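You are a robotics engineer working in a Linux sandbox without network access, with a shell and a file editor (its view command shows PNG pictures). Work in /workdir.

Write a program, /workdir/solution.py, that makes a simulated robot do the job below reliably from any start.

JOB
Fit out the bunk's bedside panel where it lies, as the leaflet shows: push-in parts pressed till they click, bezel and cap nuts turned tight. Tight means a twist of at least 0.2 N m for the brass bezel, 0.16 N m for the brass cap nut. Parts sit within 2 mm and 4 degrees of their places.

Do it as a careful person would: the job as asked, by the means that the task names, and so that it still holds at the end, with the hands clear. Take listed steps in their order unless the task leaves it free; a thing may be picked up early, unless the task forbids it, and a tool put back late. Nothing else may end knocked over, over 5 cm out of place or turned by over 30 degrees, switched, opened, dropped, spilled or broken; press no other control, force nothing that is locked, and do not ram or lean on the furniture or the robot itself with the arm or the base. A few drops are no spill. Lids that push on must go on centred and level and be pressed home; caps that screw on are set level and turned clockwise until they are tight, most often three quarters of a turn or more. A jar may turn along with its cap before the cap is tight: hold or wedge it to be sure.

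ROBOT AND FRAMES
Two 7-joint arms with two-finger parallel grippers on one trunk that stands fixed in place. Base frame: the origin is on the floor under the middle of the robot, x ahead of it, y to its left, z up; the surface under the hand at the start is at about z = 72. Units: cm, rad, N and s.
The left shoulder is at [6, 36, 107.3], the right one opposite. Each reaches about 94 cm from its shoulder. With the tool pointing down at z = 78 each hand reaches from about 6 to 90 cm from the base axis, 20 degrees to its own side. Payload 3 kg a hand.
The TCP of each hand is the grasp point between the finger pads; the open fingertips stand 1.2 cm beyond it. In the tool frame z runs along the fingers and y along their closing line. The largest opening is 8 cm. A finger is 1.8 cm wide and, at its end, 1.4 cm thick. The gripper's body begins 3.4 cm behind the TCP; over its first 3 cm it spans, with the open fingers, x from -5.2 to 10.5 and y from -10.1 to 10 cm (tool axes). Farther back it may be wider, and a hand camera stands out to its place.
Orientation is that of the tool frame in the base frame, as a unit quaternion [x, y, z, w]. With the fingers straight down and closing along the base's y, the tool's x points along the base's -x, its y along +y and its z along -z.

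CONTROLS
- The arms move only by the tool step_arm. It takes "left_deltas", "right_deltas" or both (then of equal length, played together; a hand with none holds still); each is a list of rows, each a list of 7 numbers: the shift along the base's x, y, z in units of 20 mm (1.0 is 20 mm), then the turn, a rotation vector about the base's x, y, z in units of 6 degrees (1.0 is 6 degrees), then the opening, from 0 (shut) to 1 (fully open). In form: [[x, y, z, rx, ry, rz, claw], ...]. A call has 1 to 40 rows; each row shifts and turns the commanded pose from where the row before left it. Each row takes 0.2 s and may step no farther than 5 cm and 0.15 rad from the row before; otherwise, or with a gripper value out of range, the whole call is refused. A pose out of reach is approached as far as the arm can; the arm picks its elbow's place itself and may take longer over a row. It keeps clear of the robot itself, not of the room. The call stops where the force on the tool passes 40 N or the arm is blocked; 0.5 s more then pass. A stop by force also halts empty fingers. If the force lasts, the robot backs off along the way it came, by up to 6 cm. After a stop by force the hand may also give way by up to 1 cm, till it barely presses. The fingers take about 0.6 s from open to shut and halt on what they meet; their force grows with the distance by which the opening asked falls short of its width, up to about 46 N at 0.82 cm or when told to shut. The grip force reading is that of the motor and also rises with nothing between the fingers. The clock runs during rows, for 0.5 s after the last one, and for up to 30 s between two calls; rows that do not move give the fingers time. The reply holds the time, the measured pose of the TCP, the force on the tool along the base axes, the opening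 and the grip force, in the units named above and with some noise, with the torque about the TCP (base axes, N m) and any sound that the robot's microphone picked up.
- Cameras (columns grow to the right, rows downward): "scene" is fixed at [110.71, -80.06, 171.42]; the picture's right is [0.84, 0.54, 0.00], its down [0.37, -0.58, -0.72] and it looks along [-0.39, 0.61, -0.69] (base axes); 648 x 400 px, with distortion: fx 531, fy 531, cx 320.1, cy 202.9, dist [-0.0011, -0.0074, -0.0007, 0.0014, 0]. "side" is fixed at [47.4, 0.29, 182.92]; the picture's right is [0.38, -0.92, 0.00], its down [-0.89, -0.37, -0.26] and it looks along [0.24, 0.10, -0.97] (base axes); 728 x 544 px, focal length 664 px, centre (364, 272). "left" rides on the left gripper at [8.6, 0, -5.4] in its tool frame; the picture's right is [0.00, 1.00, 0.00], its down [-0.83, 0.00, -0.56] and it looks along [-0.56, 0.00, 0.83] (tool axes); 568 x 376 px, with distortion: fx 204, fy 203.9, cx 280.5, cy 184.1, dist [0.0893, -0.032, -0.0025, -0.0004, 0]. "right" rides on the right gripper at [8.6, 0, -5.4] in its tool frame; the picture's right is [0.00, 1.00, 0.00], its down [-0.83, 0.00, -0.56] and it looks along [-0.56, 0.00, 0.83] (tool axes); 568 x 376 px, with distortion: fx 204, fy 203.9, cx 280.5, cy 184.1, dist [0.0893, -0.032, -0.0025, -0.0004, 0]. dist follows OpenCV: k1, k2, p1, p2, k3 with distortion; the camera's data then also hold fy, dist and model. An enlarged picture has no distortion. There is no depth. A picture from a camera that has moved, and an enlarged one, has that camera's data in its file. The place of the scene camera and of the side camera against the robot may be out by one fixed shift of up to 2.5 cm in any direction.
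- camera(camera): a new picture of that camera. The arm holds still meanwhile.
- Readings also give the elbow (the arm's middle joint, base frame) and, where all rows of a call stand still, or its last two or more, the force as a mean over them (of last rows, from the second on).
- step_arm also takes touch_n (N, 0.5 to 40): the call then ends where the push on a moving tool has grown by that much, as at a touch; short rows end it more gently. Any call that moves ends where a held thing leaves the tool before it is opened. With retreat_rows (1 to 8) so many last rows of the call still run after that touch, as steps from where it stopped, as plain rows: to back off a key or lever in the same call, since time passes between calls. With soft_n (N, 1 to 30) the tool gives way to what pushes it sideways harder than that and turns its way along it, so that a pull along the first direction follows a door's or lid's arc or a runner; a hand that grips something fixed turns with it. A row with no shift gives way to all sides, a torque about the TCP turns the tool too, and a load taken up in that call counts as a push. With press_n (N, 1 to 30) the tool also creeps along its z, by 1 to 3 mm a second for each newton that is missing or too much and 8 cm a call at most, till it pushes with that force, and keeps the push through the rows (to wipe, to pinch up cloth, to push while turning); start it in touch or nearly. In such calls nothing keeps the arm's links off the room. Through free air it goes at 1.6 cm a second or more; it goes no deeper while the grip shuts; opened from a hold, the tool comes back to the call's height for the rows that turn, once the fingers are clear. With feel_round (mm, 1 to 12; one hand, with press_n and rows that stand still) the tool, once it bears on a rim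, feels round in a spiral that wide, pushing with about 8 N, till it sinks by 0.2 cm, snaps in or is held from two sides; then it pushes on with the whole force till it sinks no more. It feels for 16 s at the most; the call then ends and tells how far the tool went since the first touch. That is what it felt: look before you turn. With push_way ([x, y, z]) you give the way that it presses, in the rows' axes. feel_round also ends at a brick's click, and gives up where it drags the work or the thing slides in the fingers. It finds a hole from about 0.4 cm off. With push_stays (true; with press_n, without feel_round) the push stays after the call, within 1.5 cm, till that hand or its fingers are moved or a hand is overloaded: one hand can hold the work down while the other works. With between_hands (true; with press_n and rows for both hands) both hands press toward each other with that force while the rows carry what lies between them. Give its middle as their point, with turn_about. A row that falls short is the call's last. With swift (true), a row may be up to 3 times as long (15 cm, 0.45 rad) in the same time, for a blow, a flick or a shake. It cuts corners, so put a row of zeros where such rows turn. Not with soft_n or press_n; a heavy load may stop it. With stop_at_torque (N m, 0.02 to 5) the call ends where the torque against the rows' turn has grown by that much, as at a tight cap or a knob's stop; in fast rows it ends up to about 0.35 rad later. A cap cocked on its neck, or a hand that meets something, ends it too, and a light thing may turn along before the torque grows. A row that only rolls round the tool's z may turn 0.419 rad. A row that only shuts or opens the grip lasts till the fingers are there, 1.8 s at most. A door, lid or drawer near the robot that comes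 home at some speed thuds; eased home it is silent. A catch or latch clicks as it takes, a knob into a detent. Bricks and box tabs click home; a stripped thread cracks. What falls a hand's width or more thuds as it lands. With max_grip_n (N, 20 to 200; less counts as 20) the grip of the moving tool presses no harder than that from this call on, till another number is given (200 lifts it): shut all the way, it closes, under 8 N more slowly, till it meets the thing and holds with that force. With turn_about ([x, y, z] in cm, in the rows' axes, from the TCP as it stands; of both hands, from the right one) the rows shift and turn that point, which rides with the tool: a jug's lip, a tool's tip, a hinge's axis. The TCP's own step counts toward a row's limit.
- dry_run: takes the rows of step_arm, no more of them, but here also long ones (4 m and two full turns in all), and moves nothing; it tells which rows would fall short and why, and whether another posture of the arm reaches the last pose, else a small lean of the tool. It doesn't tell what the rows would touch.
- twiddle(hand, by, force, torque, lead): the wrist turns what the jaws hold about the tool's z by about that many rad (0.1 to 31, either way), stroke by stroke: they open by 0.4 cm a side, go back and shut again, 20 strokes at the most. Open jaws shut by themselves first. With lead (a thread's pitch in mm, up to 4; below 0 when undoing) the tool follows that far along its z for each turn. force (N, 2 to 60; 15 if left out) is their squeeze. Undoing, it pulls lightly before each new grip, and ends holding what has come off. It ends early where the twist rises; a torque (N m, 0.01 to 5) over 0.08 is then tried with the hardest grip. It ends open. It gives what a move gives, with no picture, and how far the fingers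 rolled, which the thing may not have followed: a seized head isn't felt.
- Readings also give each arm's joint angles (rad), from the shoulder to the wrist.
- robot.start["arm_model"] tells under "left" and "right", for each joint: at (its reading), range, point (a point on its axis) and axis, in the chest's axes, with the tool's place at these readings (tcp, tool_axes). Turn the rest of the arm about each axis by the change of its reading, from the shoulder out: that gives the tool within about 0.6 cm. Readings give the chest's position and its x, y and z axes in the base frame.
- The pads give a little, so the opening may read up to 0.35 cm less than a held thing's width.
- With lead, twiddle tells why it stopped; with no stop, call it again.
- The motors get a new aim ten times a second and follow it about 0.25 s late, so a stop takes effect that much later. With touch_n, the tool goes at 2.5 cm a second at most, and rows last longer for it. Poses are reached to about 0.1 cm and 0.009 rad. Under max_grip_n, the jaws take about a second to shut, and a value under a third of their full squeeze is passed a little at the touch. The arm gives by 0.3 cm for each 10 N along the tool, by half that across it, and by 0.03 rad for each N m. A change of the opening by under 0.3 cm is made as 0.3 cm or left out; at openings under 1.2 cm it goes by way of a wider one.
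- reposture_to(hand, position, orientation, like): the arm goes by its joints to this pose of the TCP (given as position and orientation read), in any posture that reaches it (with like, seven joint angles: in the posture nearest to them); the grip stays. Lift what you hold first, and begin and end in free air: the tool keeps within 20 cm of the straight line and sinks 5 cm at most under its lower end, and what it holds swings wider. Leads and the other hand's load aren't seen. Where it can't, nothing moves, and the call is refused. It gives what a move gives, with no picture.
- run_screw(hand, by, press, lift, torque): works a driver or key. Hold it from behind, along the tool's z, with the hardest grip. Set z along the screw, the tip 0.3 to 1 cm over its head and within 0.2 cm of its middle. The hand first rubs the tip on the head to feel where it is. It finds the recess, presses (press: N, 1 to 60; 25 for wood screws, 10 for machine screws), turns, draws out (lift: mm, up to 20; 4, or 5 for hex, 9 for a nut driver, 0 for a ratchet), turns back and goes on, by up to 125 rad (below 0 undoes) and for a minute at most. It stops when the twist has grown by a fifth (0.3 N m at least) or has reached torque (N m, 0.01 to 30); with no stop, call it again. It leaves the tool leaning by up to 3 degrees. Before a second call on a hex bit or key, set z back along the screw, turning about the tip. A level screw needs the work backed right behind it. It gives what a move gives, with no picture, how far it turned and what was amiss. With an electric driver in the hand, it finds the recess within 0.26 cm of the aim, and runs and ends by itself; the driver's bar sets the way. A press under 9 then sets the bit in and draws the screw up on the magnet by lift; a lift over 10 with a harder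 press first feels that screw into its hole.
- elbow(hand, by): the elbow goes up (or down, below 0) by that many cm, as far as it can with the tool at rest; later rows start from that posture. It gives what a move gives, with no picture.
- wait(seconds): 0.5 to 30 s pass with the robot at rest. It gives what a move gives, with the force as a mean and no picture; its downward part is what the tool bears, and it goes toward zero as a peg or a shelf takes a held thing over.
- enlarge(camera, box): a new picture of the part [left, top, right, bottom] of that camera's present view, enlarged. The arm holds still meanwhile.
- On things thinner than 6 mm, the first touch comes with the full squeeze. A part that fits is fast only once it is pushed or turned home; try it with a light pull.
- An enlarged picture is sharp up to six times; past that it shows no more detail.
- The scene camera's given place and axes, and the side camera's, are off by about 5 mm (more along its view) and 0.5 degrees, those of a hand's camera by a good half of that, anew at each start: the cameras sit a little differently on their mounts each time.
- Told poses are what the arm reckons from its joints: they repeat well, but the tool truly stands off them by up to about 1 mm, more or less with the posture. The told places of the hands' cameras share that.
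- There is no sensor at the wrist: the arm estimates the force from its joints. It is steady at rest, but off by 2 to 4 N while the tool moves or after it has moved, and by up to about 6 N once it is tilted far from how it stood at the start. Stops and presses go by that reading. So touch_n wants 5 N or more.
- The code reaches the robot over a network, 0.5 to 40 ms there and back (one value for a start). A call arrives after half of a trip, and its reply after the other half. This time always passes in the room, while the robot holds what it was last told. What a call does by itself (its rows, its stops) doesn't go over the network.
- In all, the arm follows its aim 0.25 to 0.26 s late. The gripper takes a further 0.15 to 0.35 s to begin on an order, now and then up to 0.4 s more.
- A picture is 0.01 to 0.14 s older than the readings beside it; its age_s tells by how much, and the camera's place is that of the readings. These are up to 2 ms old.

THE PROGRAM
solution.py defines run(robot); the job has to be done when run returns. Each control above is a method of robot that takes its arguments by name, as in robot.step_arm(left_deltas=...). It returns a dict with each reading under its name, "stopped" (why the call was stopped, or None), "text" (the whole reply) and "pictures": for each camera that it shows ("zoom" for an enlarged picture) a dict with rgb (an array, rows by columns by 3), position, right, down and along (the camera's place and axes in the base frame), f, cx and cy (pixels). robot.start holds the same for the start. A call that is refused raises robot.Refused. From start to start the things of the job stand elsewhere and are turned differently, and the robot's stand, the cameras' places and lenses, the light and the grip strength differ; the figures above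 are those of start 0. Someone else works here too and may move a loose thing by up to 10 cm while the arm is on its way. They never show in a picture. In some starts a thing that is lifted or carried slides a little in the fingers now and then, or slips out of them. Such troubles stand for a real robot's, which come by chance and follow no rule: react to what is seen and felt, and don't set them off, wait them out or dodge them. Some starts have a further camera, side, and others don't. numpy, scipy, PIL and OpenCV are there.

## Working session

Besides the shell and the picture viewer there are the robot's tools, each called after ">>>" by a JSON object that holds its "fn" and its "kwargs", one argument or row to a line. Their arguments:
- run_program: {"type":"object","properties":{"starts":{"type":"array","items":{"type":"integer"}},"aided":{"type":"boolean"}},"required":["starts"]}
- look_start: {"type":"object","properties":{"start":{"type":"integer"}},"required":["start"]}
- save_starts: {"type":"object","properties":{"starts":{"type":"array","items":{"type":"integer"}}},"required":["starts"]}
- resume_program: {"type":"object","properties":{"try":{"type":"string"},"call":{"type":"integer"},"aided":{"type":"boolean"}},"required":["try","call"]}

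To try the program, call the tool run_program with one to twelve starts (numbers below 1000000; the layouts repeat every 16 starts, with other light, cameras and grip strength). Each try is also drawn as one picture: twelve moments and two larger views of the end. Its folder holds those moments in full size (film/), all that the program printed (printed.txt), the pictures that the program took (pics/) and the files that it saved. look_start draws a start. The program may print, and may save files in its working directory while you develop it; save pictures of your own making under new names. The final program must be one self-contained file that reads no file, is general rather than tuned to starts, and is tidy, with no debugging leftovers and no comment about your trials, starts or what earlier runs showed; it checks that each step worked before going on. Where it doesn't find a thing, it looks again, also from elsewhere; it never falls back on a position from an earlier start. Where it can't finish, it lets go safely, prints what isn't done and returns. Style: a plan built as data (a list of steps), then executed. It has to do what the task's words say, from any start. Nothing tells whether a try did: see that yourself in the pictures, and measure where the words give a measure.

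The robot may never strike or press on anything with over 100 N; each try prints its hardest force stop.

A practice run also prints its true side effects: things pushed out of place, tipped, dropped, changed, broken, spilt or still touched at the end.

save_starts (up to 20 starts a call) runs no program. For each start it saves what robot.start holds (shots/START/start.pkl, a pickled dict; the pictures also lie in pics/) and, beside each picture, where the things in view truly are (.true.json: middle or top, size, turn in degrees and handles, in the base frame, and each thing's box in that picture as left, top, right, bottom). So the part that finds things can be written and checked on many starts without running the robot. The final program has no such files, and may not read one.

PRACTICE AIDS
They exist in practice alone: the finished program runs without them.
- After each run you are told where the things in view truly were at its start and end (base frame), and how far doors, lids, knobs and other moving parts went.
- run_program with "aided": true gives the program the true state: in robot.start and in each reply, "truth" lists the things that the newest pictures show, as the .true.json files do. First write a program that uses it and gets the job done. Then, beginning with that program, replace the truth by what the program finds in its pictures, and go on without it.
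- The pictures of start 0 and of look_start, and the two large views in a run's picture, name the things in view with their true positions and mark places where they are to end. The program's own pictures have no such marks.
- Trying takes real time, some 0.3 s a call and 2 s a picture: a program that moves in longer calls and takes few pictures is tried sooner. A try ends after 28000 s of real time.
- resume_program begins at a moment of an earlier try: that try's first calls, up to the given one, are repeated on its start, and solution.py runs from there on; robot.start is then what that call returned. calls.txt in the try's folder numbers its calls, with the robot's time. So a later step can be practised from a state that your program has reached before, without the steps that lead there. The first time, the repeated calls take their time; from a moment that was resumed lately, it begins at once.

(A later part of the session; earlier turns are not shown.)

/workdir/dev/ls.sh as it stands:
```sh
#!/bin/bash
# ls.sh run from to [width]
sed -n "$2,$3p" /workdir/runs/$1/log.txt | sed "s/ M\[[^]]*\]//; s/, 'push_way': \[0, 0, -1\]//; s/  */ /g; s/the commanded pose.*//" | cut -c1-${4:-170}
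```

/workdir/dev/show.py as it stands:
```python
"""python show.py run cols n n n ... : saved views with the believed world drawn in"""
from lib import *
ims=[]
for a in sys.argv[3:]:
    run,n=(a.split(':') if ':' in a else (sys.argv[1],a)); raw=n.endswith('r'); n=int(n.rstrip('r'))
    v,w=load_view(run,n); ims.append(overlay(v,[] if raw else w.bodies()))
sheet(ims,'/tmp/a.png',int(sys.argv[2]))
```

```bash
cd /workdir; cat src/d_world.py
```

```text
# --------------------------------------------------- what is known to be where

@dataclass(eq=False)
class Part(Body):
    kind: Kind = None
    step: Step = None  # the step of the plan in which it was fitted
    doubts: float = 0.0  # how much speaks for each of the ways in which it may have been mistaken
    failures: list = field(default_factory=list)  # the tool's poses in which gripping it failed
    last_seen: np.ndarray = None
    former: np.ndarray = None  # its pose before it was last taken up
    examined: bool = False  # whether its pose was found from several sides

    @property
    def fitted(self):
        return self.step is not None

    def forget(self):
        if self.pose is not None:
            self.last_seen, self.pose, self.doubts, self.examined = self.middle, None, 0.0, False


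class World:
    def __init__(self):
        self.table_z = 72.0
        self.panel = Body("panel", PANEL, "panel")
        self.leaflet = Body("leaflet", LEAFLET, "paper")
        self.rack, self.block = Body("rack", RACK, "rack"), Body("peg block", BLOCK, "black")
        self.jig = Body("jig", JIG, "black")
        self.parts = [Part(step.part, KINDS[step.part].shape, KINDS[step.part].colour, kind=KINDS[step.part])
                      for step in PLAN]

    @property
    def fixtures(self):
        return [b for b in (self.panel, self.jig, self.rack, self.block, self.leaflet) if b.pose is not None]

    def bodies(self, but=()):
        return [b for b in self.fixtures + self.parts if b.pose is not None and b not in but]

    def loose(self, name=None):
        return [p for p in self.parts if not p.fitted and name in (None, p.name)]

    def set_panel(self, T):
        self.panel.pose, self.jig.pose = T, raised(T, -PANEL_HEIGHT)
        self.table_z = self.jig.pose[2, 3]


class Scan:
    """A view held against the bodies that are known: what it shows that they do not explain."""

    def __init__(self, view, world, but=()):
        self.view, self.world, self.known = view, world, world.bodies(but)
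        rows, columns = view.hues.shape[:2]
        self.uv = 2 * grid(range(rows), range(columns))[:, ::-1]
        rays = view.rays(self.uv)
        depths = np.array([(world.table_z - view.eye[2]) / np.minimum(rays[:, 2], -1e-3)]
                          + [body.cast(view.eye, rays) for body in self.known + view.hand])
        self.depth = depths.min(0).reshape(rows, columns).astype(np.float32)
        self.hits = view.eye + self.depth[..., None] * rays.reshape(rows, columns, 3)
        label = depths.argmin(0).reshape(rows, columns)
        colours = ["table"] + [body.colour for body in self.known + view.hand]
        pixels = view.focal / np.median(self.depth) / 2
        self.kernel = np.ones((2 * int(0.2 * pixels + 1) + 1,) * 2, np.uint8)
        self.blind = self.grown(label > len(self.known))
        expected = np.zeros(view.hues.shape, bool)
        for colour in set(colours) - {"hand"}:
            expected |= self.grown(np.equal(colours, colour)[label])[..., None] & (SPEAKS[colour] > 0)
        for i, body in enumerate(self.known, 1):
            if body is world.leaflet:
                self.blind |= self.grown(label == i)
            if body is world.panel:
                walls = (label == i) & (self.hits[..., 2] < body.pose[2, 3] - 0.15)
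                self.blind |= walls
                expected[self.stray_edges(~self.grown(walls | (label != i), 4))] = False
        self.odd = view.hues * ~expected * ~self.blind[..., None]
        self.open_table = label == 0

    def stray_edges(self, plain):
        """The patches between edges that show on a plain surface: something lies there, though of the same colour."""
        edges = self.grown(plain & (norm(self.view.flows[1]) > 0.5)).astype(np.uint8)
        for outline in cv2.findContours(edges, cv2.RETR_EXTERNAL, cv2.CHAIN_APPROX_SIMPLE)[0]:
            cv2.fillConvexPoly(edges, cv2.convexHull(outline), 1)
        return plain & (edges > 0)

    def grown(self, mask, times=1):
        return cv2.dilate(mask.astype(np.uint8), self.kernel, iterations=times) > 0

    @cached_property
    def on_table(self):
        """The pixels that show the table or what stands on it."""
        x, y = self.hits[..., 0], self.hits[..., 1]
        green = (self.view.hues[..., 0] > 0.8) & (x > 35) & (x < 120) & (abs(y) < 90) & ~self.blind
        _, label, stats, _ = cv2.connectedComponentsWithStats(green.astype(np.uint8), connectivity=4)
        large = green & (stats[label, cv2.CC_STAT_AREA] > 0.1 * stats[1:, cv2.CC_STAT_AREA].max(initial=0))
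        mask = (~self.open_table).astype(np.uint8)
        if large.any():
            cv2.fillConvexPoly(mask, cv2.convexHull(cv2.findNonZero(large.astype(np.uint8))), 1)
        return cv2.erode(mask, np.ones((3, 3), np.uint8)) > 0

    def blobs(self, colours):
        """Unexplained patches that things of these colours could make, the largest first."""
        found = []
        for hue in {hue for colour in colours for hue in np.flatnonzero(SPEAKS[colour] == 1)[:1]}:
            mask = (self.odd[..., hue] > 0.5) & self.on_table
            closed = cv2.morphologyEx(mask.astype(np.uint8), cv2.MORPH_CLOSE, self.kernel)
            label = cv2.connectedComponents(closed)[1]
            for i in np.unique(label[cv2.erode(closed, None) > 0]):  # thinner ones are fringes along edges
                where = (label == i) & mask
                area = ((2 * self.depth[where] / self.view.focal) ** 2).sum()
                if area > 0.9:
                    found.append(Blob(hue, area, self.uv[where.ravel()], self.hits[where]))
        return sorted(found, key=lambda blob: -blob.area)

    def silhouette(self, body, count=700):
        """Points that fill a body's outline, points just around it, and the area that each stands for."""
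        uv = self.view.project(apply(body.pose, body.shape.corners))
        step = np.sqrt(np.prod(np.ptp(uv, axis=0)) / count)
        us, vs = (np.arange(low - 2 * step, high + 2 * step, step) for low, high in zip(uv.min(0), uv.max(0)))
        rays = self.view.rays(grid(us, vs))
        depth = body.cast(self.view.eye, rays).reshape(len(us), len(vs)).astype(np.float32)
        inside = np.isfinite(depth)
        beside = cv2.erode(np.minimum(depth, 1e4), np.ones((5, 5), np.uint8))
        around = (beside < 1e3) & (cv2.dilate(inside.astype(np.uint8), np.ones((3, 3), np.uint8)) == 0)
        return (self.view.eye + rays[inside.ravel()] * depth[inside, None],
                self.view.eye + rays[around.ravel()] * beside[around, None],
                (step / self.view.scale(body.middle)) ** 2)

    def support(self, colour):
        """For each pixel: how it speaks for a thing of that colour, how much of it is new, and its depth."""
        speaks = SPEAKS[colour]
        new = self.odd @ np.maximum(speaks, 0) * self.on_table
        return np.dstack([new + self.view.hues @ np.minimum(speaks, 0) * ~self.blind, new, self.depth])

    def read(self, support, P):
        """For points that nothing known hides: how their pixels speak for a thing, and how much of them is new."""
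        uv = self.view.project(P)
        speaks, new, depth = np.moveaxis(sample(support, uv / 2), 2, 0)
        seen = self.view.within(uv, 0) & (norm(P - self.view.eye) < depth + 0.3)
        return speaks * seen, new * seen, seen

    def cover(self, body, support, shifts=np.zeros((1, 3)), count=700):
        """For each shift of a body: the area that speaks for it, the area in sight, and the whole area."""
        inside, around, area = self.silhouette(body, count)
        speaks, new, seen = self.read(support, np.vstack([inside, around])[None] + shifts[:, None])
        n = len(inside)
        score = speaks[:, :n].sum(1) - 0.5 * new[:, n:].sum(1)
        return score * area, seen[:, :n].sum(1) * area, n * area

    def shows(self, part):
        """Whether a part is at its place, or None where too little of that place is in sight."""
        if not self.view.within(self.view.project(part.middle)):
            return None
        inside = self.silhouette(part)[0]
        seen = self.view.sees(inside, [body for body in self.known if body is not part])
        if seen.mean() < 0.7:
            return None
        speaks = self.view.hues @ np.maximum(SPEAKS[part.colour], 0)
        return sample(speaks, self.view.project(inside[seen])[None] / 2).mean() > 0.2


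@dataclass
class Blob:
    hue: int
    area: float
    uv: np.ndarray
    behind: np.ndarray  # the points of the known surfaces that its pixels hide

    @property
    def middle(self):
        return self.behind.mean(0)

    def levels(self, world):
        """The heights of the surfaces that it may lie on."""
        tops = [world.panel.pose[2, 3]] + [b.pose[2, 3] + b.shape.high[2] for b in (world.rack, world.block)]
        shares = [(np.abs(self.behind[:, 2] - z) < 0.03).mean() for z in tops]
        return [z for z, share in zip([*tops, world.table_z], [*shares, 1.2 - sum(shares)]) if share > 0.3]


@dataclass
class Match:
    name: str
    pose: np.ndarray
    score: float
    cover: float = 0.0
    quality: float = 0.0
    in_sight: float = 0.0

    @property
    def good(self):
        return self.quality > 0.4 and self.cover > (0.1 if self.quality > 0.7 else 0.25) and self.in_sight > 0.55


def best_of(matches):
    return max(matches, key=lambda match: match.score, default=None)


def settle_lying(views, body, others, shift=0.2, degrees=3.0, lift=0.04, lean=0.3):
    """Fits a body that lies on a level surface."""
    frame = pose(body.middle)
    return Fitter(views, [body], others, frame, twist_spread((shift, shift, lift), (lean, lean, degrees))).best()


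def candidates(scan, blob, name):
    """The best few ways in which a kind of part covers a blob."""
    kind, view = KINDS[name], scan.view
    support, found = scan.support(kind.colour), []
    for z, rest in itertools.product(blob.levels(scan.world), kind.rests):
        spots = view.on_level(blob.uv, z + apply(rest, kind.shape.middle)[2])[:, :2]
        centre = spots.mean(0)
        reach = np.clip(np.ptp(spots, axis=0) / 2 - 0.3 * kind.shape.radius, 0.8, 5)
        step = max(0.27, np.sqrt(np.prod(reach) / 40))
        shifts = grid(*[spread(-r, r, step) for r in reach], [0])
        spins = kind.round and abs(rest[2, 2]) > 0.99
        yaws = [0] if spins else np.arange(0, 360, 15 if kind.shape.radius < 4 else 6)
        ways = []
        for yaw in yaws:
            body = Body(name, kind.shape, kind.colour, placed(*centre, z, yaw) @ rest)
            scores = scan.cover(body, support, shifts, 250)[0]
            ways.append((scores.max(), yaw, shifted(body.pose, shifts[scores.argmax()])))
        for _ in range(4):
            if ways:
                score, yaw, T = max(ways, key=lambda way: way[0])
                found.append(Match(name, T, score))
                ways = [way for way in ways if abs(wrapped(way[1] - yaw)) > 60]
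    return found


def judged(scans, name, T, *spreads):
    """A kind of part fitted by its edges from a pose on, with a score of edges and colour together."""
    kind, views = KINDS[name], [scan.view for scan in scans]
    body = Body(name, kind.shape, kind.colour, T)
    fit = settle_lying(views, body, scans[0].known, *spreads)
    body.pose = fit.move @ T
    if len(views) > 1:  # they agree only to about a millimetre, so each may shift that far by itself
        fits = [settle_lying([view], body, scans[0].known, 0.06, 0.3, 0.06, 0.3) for view in views]
        fit = replace(fit, length=sum(each.length for each in fits), found=sum(each.found for each in fits))
    area, seen, whole = np.mean([np.hstack(scan.cover(body, scan.support(kind.colour))) for scan in scans], 0)
    usual = angle_between(body.pose[2, :3], kind.rests[0][2, :3]) < 20
    score = fit.evidence / sum(view.scale(body.middle) for view in views) + 1.5 * area + 1.0 * usual
    return Match(name, body.pose, score, area / (seen + 0.1), fit.quality, seen / (whole + 0.1))


def identify(scan, blob, names):
    """The kind of part and the pose that explain a blob best."""
    found = [match for name in names if SPEAKS[KINDS[name].colour][blob.hue] == 1
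             for match in candidates(scan, blob, name)]
    tried = []
    for match in sorted(found, key=lambda match: -match.score):
        first = all(other.name != match.name for other in tried)
        if match.score > 0.4 and len(tried) < 14 and (first or match.score > 0.7 * tried[0].score):
            tried.append(match)
    return best_of(judged([scan], match.name, match.pose, 0.25, 5.0) for match in tried)


DIRECTIONS = Rotation.random(300, 0).apply(Z)


@cache
def sketches(shape, count=64):
    """For eyes in many directions: points on the edges that they see, and the stretch of edge that each stands for."""
    found = []
    for eye in shape.middle + 17 * DIRECTIONS:
        P, D = shape.outline(eye)
        seen = np.flatnonzero(shape.cast(eye, unit(P - eye)) > norm(P - eye) - 0.05)
        some = seen[(fractions(count, 1) * len(seen)).astype(int)]
        found.append([P[some], D[some] * shape.spacing * len(seen) / count])
    return np.swapaxes(found, 0, 1)


class Search:
    """Looks in several views for a part that may lie or lean in any way near a spot."""
    CELLS = 72

    def __init__(self, scans, part, spot, heights):
        self.scans, self.part, self.spot, self.heights = scans, part, spot, heights
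        shape, reach, self.random = part.shape, part.shape.radius + 4, np.random.default_rng(0)
        inner = self.random.uniform(shape.low, shape.high, (2000, 3))
        self.points = np.vstack([inner[shape.distance(inner) < 0][:50], self.random.choice(shape.hull, 70)])
        self.corner, self.cell = spot - reach, 2 * reach / self.CELLS
        P = self.corner + self.cell * grid(*[range(self.CELLS)] * 3).reshape(-1, self.CELLS, 3)
        votes = [scan.read(scan.support(part.colour), P)[0] for scan in scans]
        votes = np.where(heights.over(heights.exact, P) < -0.1, -1, (np.mean(votes, 0) + np.min(votes, 0)) / 2)
        self.votes, self.cells = votes.reshape([self.CELLS] * 3), P[votes >= votes.max() - 0.4 * abs(votes.max())]

    def rate(self, poses, blur):
        """How well the colours, and the edges to within so many centimetres, bear out each pose."""
        shape = self.part.shape
        cells = np.clip(np.rint((apply(poses, self.points) - self.corner) / self.cell).astype(int), 0, self.CELLS - 1)
        total = 1.5 * shape.radius * self.votes[cells[..., 0], cells[..., 1], cells[..., 2]].mean(-1)
        for view in (scan.view for scan in self.scans):
            to_camera = inv(view.camera) @ poses
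            eyes = np.linalg.inv(to_camera)[:, :3, 3] - shape.middle
            P, D = sketches(shape)[:, (eyes @ DIRECTIONS.T).argmax(1)]
            uv, scale = view.pixel(apply(to_camera, P)), view.scale(self.spot)
            u, v = np.moveaxis(view.pixel(apply(to_camera, P + 0.1 * D)) - uv, -1, 0)
            level = int(np.clip(np.log2(blur * scale), 0, 3))
            flow = sample(view.flows[level], uv / 2 ** level)
            along_edges = (flow[..., 0] * (v * v - u * u) - flow[..., 1] * 2 * u * v) / (u * u + v * v + 1e-12)
            lengths = np.minimum(10 * np.hypot(u, v) / scale, norm(D))
            total += ((along_edges * view.within(uv) - 0.25) * lengths).sum(1) / len(self.scans)
        return total

    def throws(self, count):
        """Poses in which the part touches down on the cells that speak for it, half of them as it rests on a level."""
        kind, random = self.part.kind, self.random
        poses = motion(np.c_[np.zeros((count, 3)), Rotation.random(count, 0).as_rotvec()])
        spins = motion(random.uniform(0, 2 * np.pi, (count // 2, 1)) * np.r_[0, 0, 0, Z])
        poses[::2] = spins @ random.choice(kind.rests, count // 2)
        poses[:, :3, 3] = random.choice(self.cells, (count, 2)).mean(1) - poses[:, :3, :3] @ kind.shape.middle
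        poses[:, 2, 3] -= np.sort(self.heights.over(self.heights.exact, apply(poses, kind.shape.hull[::3])))[:, 1]
        return poses

    def refined(self, poses, blur):
        """The best pose that comes of the best of these by ever smaller random steps."""
        shape, centre = self.part.shape, pose(self.part.shape.middle)
        poses = poses[np.argsort(-self.rate(poses, blur))[:60]]
        for size in np.geomspace(1, 0.2, 10):
            twists = self.random.normal(size=(len(poses), 24, 6)) * size * twist_spread(blur, 25 / (1 + shape.radius))
            near = poses[:, None] @ centre @ motion(twists * (np.arange(24) > 0)[:, None]) @ inv(centre)
            rates = self.rate(near.reshape(-1, 4, 4), blur * size).reshape(len(poses), -1)
            poses = near[np.arange(len(poses)), rates.argmax(1)][np.argsort(-rates.max(1))[:len(poses) * 7 // 8]]
        return poses[0]

    def best(self, *hints):
        """The best match, after a search with each side of the part up."""
        part, poses = self.part, self.throws(24000)
        sides, blur = (poses[:, 2, :3] @ np.c_[np.eye(3), -np.eye(3)]).argmax(1), min(0.1 * part.shape.radius, 0.4)
        guesses = [self.refined(poses[sides == side], blur) for side in range(6)]
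        best = best_of(judged(self.scans, part.name, T, 0.1, 3, 0.1, 3) for T in [*hints, *guesses])
        middle = pose(part.shape.middle)
        turns = [middle @ pose(R=turn(axis, 180)) @ inv(middle) for axis in (X, Y, Z)] + part.kind.mistakes
        return best_of([best, *(judged(self.scans, part.name, best.pose @ T, 0.1, 2, 0.1, 2) for T in turns)])


def find_large(scans, body, z, xs, ys, yaws):
    """The pose within these bounds at which the outline of a large body takes in most of its colour."""
    supports = [cv2.pyrDown(scan.support(body.colour)[..., 0]) for scan in scans]

    def taken_in(place):
        corners, total = apply(placed(*place[:2], z, place[2]), body.shape.corners), 0
        for scan, support in zip(scans, supports):
            outline = cv2.convexHull(np.clip(4 * scan.view.project(corners), -1e5, 1e5).astype(np.int32))
            total += np.vdot(cv2.fillConvexPoly(np.zeros_like(support), outline, 1, shift=4), support)
        return total

    best = max(grid(spread(*xs, 2), spread(*ys, 2), spread(*yaws, 6)), key=taken_in)
    for size in (1, 1, 0.5, 0.5, 0.25):
        best = max(best + size * grid([0, -1, 1], [0, -1, 1], [0, -3, 3]), key=taken_in)
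    return placed(*best[:2], z, best[2])
```

```bash
cd /workdir; cat src/g_bench.py; cat dev/lib.py
```

```text
# ------------------------------------------------- going about and looking

# Where a hand looks from: x, y towards its own side, z, its yaw towards its own side, and its tilt.
PARKED, PARKED_JOINTS = (56, 62, 98, -30, 0), [-0.48, 0.17, 0, 2.1, 0, 0.86, -1.0]
OVERVIEW = [(70, 45, 100, 0, -15), (70, 20, 100, 0, -15)]
LOOKOUTS = [OVERVIEW + [(68, -2, 98, 0, -15)],
            [(74, 8, 93, -90, -15), (74, 35, 93, -90, -15), (60, 60, 96, 0, -15)],
            [(58, 30, 92, 0, -15), (58, 2, 92, 0, -15), (72, 20, 95, 90, -20)]]
# How a hand looks at a spot: its yaw from the shoulder's bearing towards its own side, its tilt, and how much higher.
CLOSE_LOOKS = [(0, -15, 0), (-80, -10, 0), (70, -10, 0)]
ALL_ROUND = [(70, 15, 2), (0, -15, 6), (-60, 10, 0), (-125, -10, 4)]


class Bench:
    """The two arms and what they know of the things before them."""

    def __init__(self, robot):
        readings = dict(robot.start)
        self.catches = []  # for each catch that was heard lately: whether it took or let go
        self.arms = [Arm(robot, readings, self.catches, name) for name in ("left", "right")]
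        self.world = World()
        self.unfinished = None  # the move that a trouble has broken off

    def travel(self, arm, goal, opening=None):
        """Goes up, over and down to a pose, once the other arm is out of the way."""
        for other in self.arms:
            if not other.parked and (other is not arm or arm.strayed or abs(arm.joints[2]) > 0.9):
                self.park(other)
        self.cross(arm, goal, opening)

    def cross(self, arm, goal, opening=None):
        start = arm.pose
        way = Heights(self.world, [arm.held]).cruise(arm, [start, *arm.way(start, goal, 3.0)])
        up, over = way[0], way[-1]
        if up[2, 3] > start[2, 3] + 0.15:
            self.reach(arm, up)
        self.reach(arm, over, opening, way)
        if opening is not None and abs(arm.opening - opening) > 0.4:
            arm.stay(2, opening)
        if over[2, 3] > goal[2, 3] + 0.15:
            self.reach(arm, goal)

    @staticmethod
    def reach(arm, goal, opening=None, via=()):
        """Moves to a pose in free air, straight or by way of others, and makes sure that it got there."""
        for way in (via, ()):
            reply = arm.follow([*way, goal], opening) if way else arm.go(goal, opening, stride=3.0)
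            off = inv(goal) @ arm.pose
            if reply["stopped"]:
                raise Trouble(f"the {arm.name} arm was stopped: {reply['stopped']}")
            if norm(off[:3, 3]) < 0.5 and norm(rotvec(off[:3, :3])) < 0.05:
                return
        arm.strayed = True
        raise Trouble(f"the {arm.name} arm fell short of a pose")

    def park(self, arm):
        """Takes an arm out of the way, and brings its joints back if they have strayed."""
        goal = arm.lookout(*PARKED)
        if arm.strayed:
            arm.go(raised(arm.pose, max(goal[2, 3] - arm.pose[2, 3], 0)))
        else:
            self.cross(arm, goal, None if arm.held else OPEN)
        if arm.strayed or abs(arm.joints[2]) > 0.3 or arm.joints[1] < 0:
            with suppress(Trouble):
                arm.call("reposture_to", hand=arm.name, position=goal[:3, 3].tolist(),
                         orientation=Rotation.from_matrix(goal[:3, :3]).as_quat().tolist(), like=PARKED_JOINTS)
        arm.parked, arm.strayed = norm(arm.pose[:3, 3] - goal[:3, 3]) < 5, False

    def nearest_arm(self, spot):
        return min(self.arms, key=lambda arm: norm(arm.shoulder - spot))

    @property
    def busy_first(self):
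        return sorted(self.arms, key=lambda arm: arm.parked)

    def look_from(self, arm, lookout):
        self.travel(arm, lookout, OPEN)
        return arm.wide()

    def survey(self):
        """Finds the panel, gauges the cameras on it, and finds everything else."""
        world, views = self.world, []
        for arm in self.arms:
            views += [self.look_from(arm, arm.lookout(*at)) for at in OVERVIEW]
            table = grid(spread(55, 90, 1), arm.side * spread(10, 60, 1), [world.table_z])
            seen = views[-2].project(table[views[-2].sees(table, [])])
            arm.table_rgb = np.median(sample(views[-2].levels[0], seen[None])[0], 0)
        inner = views[1::2]
        world.set_panel(self.find_fixture(inner, world.panel, PANEL_HEIGHT, (64, 80), (-28, 28), 30))
        gauged = {arm: self.gauge_camera(arm, [view for view in views if view.arm is arm]) for arm in self.arms[::-1]}
        twist = sum(twist for twist, _ in gauged.values()) / 2
        world.set_panel(world.panel.pose @ motion(twist))
        views = [view for _, own in gauged.values() for view in own]
        y = world.panel.pose[1, 3]
        for body, xs, ys, most in ((world.leaflet, (86, 106), (y - 14, y + 14), 27),
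                                   (world.rack, (64, 90), (y + 24, y + 44), 15),
                                   (world.block, (64, 90), (y - 44, y - 22), 15)):
            body.pose = self.find_fixture(views, body, 0, xs, ys, most)
        world.rack.colour = "black"  # from now on the wooden parts in it count by themselves
        for name, slot in RACK_SLOTS.items():
            world.loose(name)[0].pose = world.rack.pose @ slot
        for arm in self.arms:
            for at in OVERVIEW[::-1]:
                self.take_stock(self.look_from(arm, arm.lookout(*at)), steepest=50)
        self.gauge_fixture(world.block)

    def look_round(self, spot, points, margin):
        """Enlarged pictures of some points from three sides."""
        arm, views = self.nearest_arm(spot), []
        for at in arm.lookouts(spot, spot[2] + 13, CLOSE_LOOKS):
            self.travel(arm, at, OPEN)
            views.append(arm.zoom(points, margin))
        return views

    def gauge_fixture(self, body):
        """Corrects the pose of a thing on the table."""
        views = self.look_round(body.middle, apply(body.pose, body.shape.corners), 1.5)
        for shift, degrees in ((0.6, 5), (0.15, 1.5)):
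            body.pose = settle_lying(views, body, self.world.bodies([body]), shift, degrees, 0.02, 0.02).move @ body.pose

    def find_fixture(self, views, body, z, xs, ys, most_yaw):
        """Searches a region of the table for a large thing, by its colour and then by its edges."""
        world, spot = self.world, np.array([np.mean(xs), np.mean(ys), self.world.table_z])
        views = sorted(views, key=lambda view: norm(view.project(spot) - view.centre))[:4]
        scans = [Scan(view, world) for view in views]
        found = body.at(find_large(scans, body, world.table_z + z, xs, ys, (-most_yaw, most_yaw)))
        return settle_lying(views, found, world.bodies(), 0.5, 2.0, 0.02, 0.02).move @ found.pose

    def gauge_camera(self, arm, views):
        """Fits a camera's mount to views of the panel from all round; gives the panel's correction and the views."""
        panel = self.world.panel
        lookouts = arm.lookouts(panel.pose[:3, 3] - 2 * X, panel.pose[2, 3] + 15, ALL_ROUND)
        views = views + [self.look_from(arm, at) for at in lookouts]
        seen = panel.at(panel.pose)
        for _ in range(2):
            sigma = np.r_[twist_spread(0.5, (0.02, 0.02, 1)), twist_spread(0.25, 0.3)]
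            fit = Fitter(views, [seen], [], seen.pose, sigma).best()
            seen.pose, arm.mount = fit.move @ seen.pose, arm.mount @ motion(fit.twist[6:])
        if fit.quality < 0.5:
            raise Trouble("the panel was not found")
        change = inv(panel.pose) @ seen.pose
        return np.r_[change[:3, 3], rotvec(change[:3, :3])], views

    def take_stock(self, view, steepest=70):
        """Forgets the parts that a wide view shows to be gone, and looks closely at what it cannot explain.

        Gives the patches that are still unexplained then.
        """
        world, arm = self.world, view.arm
        scan = Scan(view, world)
        for part in world.loose():
            if part.pose is not None and part is not arm.held and scan.shows(part) is False:
                part.forget()
        tried, riddles = [], []
        while missing := [part for part in world.loose() if part.pose is None]:
            blobs = [blob for blob in Scan(view, world).blobs({part.colour for part in missing})
                     if angle_between(blob.middle - view.eye, -Z) < steepest
                     and all(hue != blob.hue or norm(blob.middle - spot) > 1.5 for hue, spot in tried)]
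            if not blobs:
                break
            tried.append((blobs[0].hue, blobs[0].middle))
            close = Scan(arm.zoom(blobs[0].behind, 1.5), world)
            blob = min((blob for blob in close.blobs({part.colour for part in missing}) if blob.hue == blobs[0].hue),
                       key=lambda blob: norm(blob.middle - blobs[0].middle) - np.sqrt(blob.area), default=None)
            match = blob and identify(close, blob, {part.name for part in world.loose()})
            for part in [part for part in missing if match and match.good and part.name == match.name][:1]:
                part.pose = match.pose
                break
            else:
                riddles.append(blobs[0])
        return riddles

    def examine(self, part, spot):
        """Looks from three sides for a part that may lie or lean in any way near a spot."""
        views = self.look_round(spot, spot[None], part.shape.radius + 3)
        hints = [T for T in (part.pose, part.former) if T is not None and norm(part.at(T).middle - spot) < 7]
        part.forget()
        match = Search([Scan(view, self.world) for view in views], part, spot, Heights(self.world)).best(*hints)
        if match.quality > 0.45 and match.cover > 0.1:
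            part.pose, part.examined = match.pose, True

    def find(self, parts):
        """Those of some parts whose place is known; if none, looks round where they were and all over the table."""
        lookouts = [(arm, at) for part in parts if part.last_seen is not None
                    for arm in [self.nearest_arm(part.last_seen)] for at in arm.lookouts(part.last_seen, 93, CLOSE_LOOKS)]
        lookouts += [(arm, arm.lookout(*at)) for group in LOOKOUTS for arm in self.busy_first for at in group]
        spots = []
        for arm, at in lookouts:
            if all(part.pose is None for part in parts):
                view = self.look_from(arm, at)
                for blob in self.take_stock(view):
                    spot = view.on_level(blob.uv, blob.middle[2] + 1.2).mean(0)
                    if (all(part.pose is None for part in parts) and SPEAKS[parts[0].colour][blob.hue] == 1
                            and blob.area > 0.7 * parts[0].shape.radius and all(norm(spot - old) > 3 for old in spots)):
                        spots.append(spot)
                        self.examine(parts[0], spot)
        if all(part.pose is None for part in parts):
            raise DeadEnd(f"the {parts[0].name} is nowhere to be seen")
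        return [part for part in parts if part.pose is not None]
"""development helpers: load the modules into one namespace, load saved pictures"""
import glob, pickle, json, sys, time
from types import SimpleNamespace
from PIL import Image
for _f in sorted(glob.glob('/workdir/src/*.py')):
    exec(compile(open(_f).read(), _f, 'exec'), globals())
np.set_printoptions(precision=3, suppress=True, linewidth=170)
YC=[6.5,16.5,6.5,-8.5,6.5,-8.5,-13.5,6.5,1.5,-8.5,-3.5,-3.5,-3.5,-3.5,-3.5,1.5]
def start_of(s): return pickle.load(open(f'/workdir/shots/{s}/start.pkl','rb'))
def fake_arms(s):
    D=start_of(s); out={}
    for h in ('left','right'):
        out[h]=SimpleNamespace(name=h,mount=MOUNT.copy(),opening=8,told_offset=D[h+'_position']-(camera_pose(D['pictures'][h])@inv(MOUNT))[:3,3],white=np.ones(3))
    return out
def old_view(f,arms):
    d=pickle.load(open(f+'.pkl','rb')); d['rgb']=np.array(Image.open(f+'.png').convert('RGB')); a=arms[d['cam']]; a.opening=d[d['cam']+'_w']
    v=View(d,a); v.name=f.split('/')[-1]; return v
def truth_of(s):
    out=[]
    for c in ('scene','side','left','right'):
        try: T=json.load(open(f'/workdir/shots/{s}/pics/000_{c}.true.json'))['things']
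        except FileNotFoundError: continue
        for t in T:
            if not any(u['name']==t['name'] and u['centre']==t['centre'] for u in out): out.append(t)
    return out
def true_pose(t):
    k=KINDS[t['name']]; R=turn(Z,t['yaw'])@(turn(Y,-90) if t['tilt']>45 else np.eye(3))
    z=t['foot_top_z'][0]-(k.shape.hull@R.T)[:,2].min()
    return pose([*(np.array(t['centre'])-R@k.shape.middle)[:2],z],R)
def overlay(view,bodies,others=(),scale=1,text=''):
    im=cv2.resize((255*(view.rgb/255.)**0.75).astype(np.uint8),None,fx=scale,fy=scale)
    for b in bodies:
        e=Edges(view,[b],[o for o in [*others,*bodies] if o is not b])
        if not len(e.points): continue
        uv,n,_=e.project(inv(view.camera)); off,cl=view.seek(uv,n,1.5)
        for u,o,c in zip(uv,off,cl): cv2.circle(im,tuple(np.round((u+.5)*scale-.5).astype(int)),1 if view.scale(b.middle)*scale>20 else 0,(0,255,0) if c>.3 and abs(o)<1.3 else (255,0,0),-1)
    cv2.putText(im,text or getattr(view,'name',''),(3,12),0,0.42,(255,255,0)); return im
def sheet(ims,out,cols=3):
    h,w=ims[0].shape[:2]; ims=[cv2.resize(i,(w,h)) for i in ims]; cols=min(cols,len(ims))
    while len(ims)%cols: ims.append(ims[0]*0)
    Image.fromarray(np.vstack([np.hstack(ims[i:i+cols]) for i in range(0,len(ims),cols)])).save(out)
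def load_view(run,n,mount=None):
    """a saved view of a run, with the world as the program believed it then"""
    f=glob.glob(f'/workdir/runs/{run}*/v{n:03d}.pkl')[0]; d=pickle.load(open(f,'rb'))
    arm=SimpleNamespace(name=d['arm'],mount=d['mount'] if mount is None else mount,opening=d['opening'],told_offset=np.zeros(3),table_rgb=d['table_rgb'],grip=d['grip'])
    cam=d['tool']@MOUNT
    v=View(dict(rgb=np.array(Image.open(f[:-4]+'.png').convert('RGB')),f=d['focal'],cx=d['centre'][0]+.5,cy=d['centre'][1],position=cam[:3,3],right=cam[:3,0],down=cam[:3,1],along=cam[:3,2]),arm)
    v.name=f"{run} v{n} {d['tag']}"; v.d=d; w=World(); w.table_z=d['table_z']
    for k,T in d['fixtures'].items(): getattr(w,k).pose=T
    for p,(T,fit) in zip(w.parts,d['parts']): p.pose,p.step=T,(PLAN[w.parts.index(p)] if fit else None)
    v.held=None if d['held'] is None else w.parts[d['held']]
    if v.held: v.held.pose=v.tool@d['grip']
    return v,w
```

```bash
cd /workdir/dev; ./ls.sh 044_start131 187 199 200; python show.py 044_start131 2 54 55 56 57; grep -n -A12 '"mounting frame": Kind' ../src/b_parts.py
```

```text
MOVE mounting frame r g[4.71 0.3 3.6 ] w1.18 | [ 75.22 -26.38 77.86] y-90.2 t-50.2 r0.0 -> put [ 61.31 -46.81 75.53] y90.0 t30.0 r-0.0 cost 14.7
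 #105 216s r step21 -> [ 75.15 -26.3 84.8 ] y-90.0 t-50.3 r0.1 w8.01 F[-3.6 -1.7 0. ] 
 #106 v052 r zoom3.1 
 fit ['mounting frame'] views[52] shift[ 0. -0.02 0. ] turn[-0.36 0.01 0.33] q0.69 len2555 
 #107 217s r step2 -> [ 75.19 -26.42 84.8 ] y-90.0 t-49.6 r0.1 w6.17 F[-3.1 -0.6 -0.6] 
 #108 218s r step2 -> [ 75.24 -26.31 81.82] y-89.7 t-50.2 r0.1 w4.17 F[-1.7 -1. -0.1] 
 #109 v053 r zoom2.6 
 fit ['mounting frame'] views[53] shift[ 0.07 0.05 -0.03] turn[-0.09 -0.04 -0.09] q0.71 len2742 
 #110 220s r step2 -> [ 75.3 -26.37 81.49] y-89.7 t-49.5 r0.1 w1.85 F[-2.1 -0.5 -0.7] 
 #111 221s r step6 {'touch_n': 10} -> [ 75.35 -26.33 80.71] y-89.8 t-49.5 r-0.1 w1.85 F[-1.8 -2.4 -1.3] stopped in row 3 (right hand): TOUCH; 
 #112 222s r step3 {'touch_n': 10} -> [ 75.35 -26.32 80.67] y-89.7 t-49.7 r-0.0 w1.85 F[-2.2 -1.3 -1.6] stopped in row 1 (right hand): TOUCH; 
TROUBLE in carry : the fingers met something beside the mounting frame
RECOVER
125:    "mounting frame": Kind(
126-        holed(3.4, box(9.3, 3.5, 0, 0.12, foot=0.12), box(9.3, 3.5, 0.12, 2.65),
127-              box(10.6, 4.4, 2.65, 3.4), depth=2.0, room=0.05),
128-        "orange", [Z, -Z, (0, 1, 0.17), (0, -1, 0.17), (1, 0, 0.245), (-1, 0, 0.245)],
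129-        [(Y, grid([-3.5, -1.5, 0, 1.5, 3.5], [0], [0.4, 1.5, 2.4, 3.2, 4.05])),
130-         (Z, grid([-1.6, 1.3], [-1.5, 0, 1.5], [1.7])), (X, grid([4.7], [-0.3, -0.15, 0, 0.15, 0.3], [3.6, 3.9]), 0.7)]),
131-    "switch cover": Kind(
132-        holed(1.17, box(11.6, 5.2, 0, 1.17), box(10.75, 4.55, 0, 0.89, cut=True), depth=0.28, room=0.17),
133-        "brass", [Z, -Z, X, -X],
134-        [(Y, grid([-3.5, -1.5, 0, 1.5, 3.5], [0], [-0.6, -0.3, 1.4, 1.55, 1.7])),
135-         (X, grid([5.0], [-0.3, -0.15, 0, 0.15, 0.3], [1.45, 1.7]), 0.7)]),
136-    "left ledge bracket": bracket(1),
137-    "right ledge bracket": bracket(-1),
```

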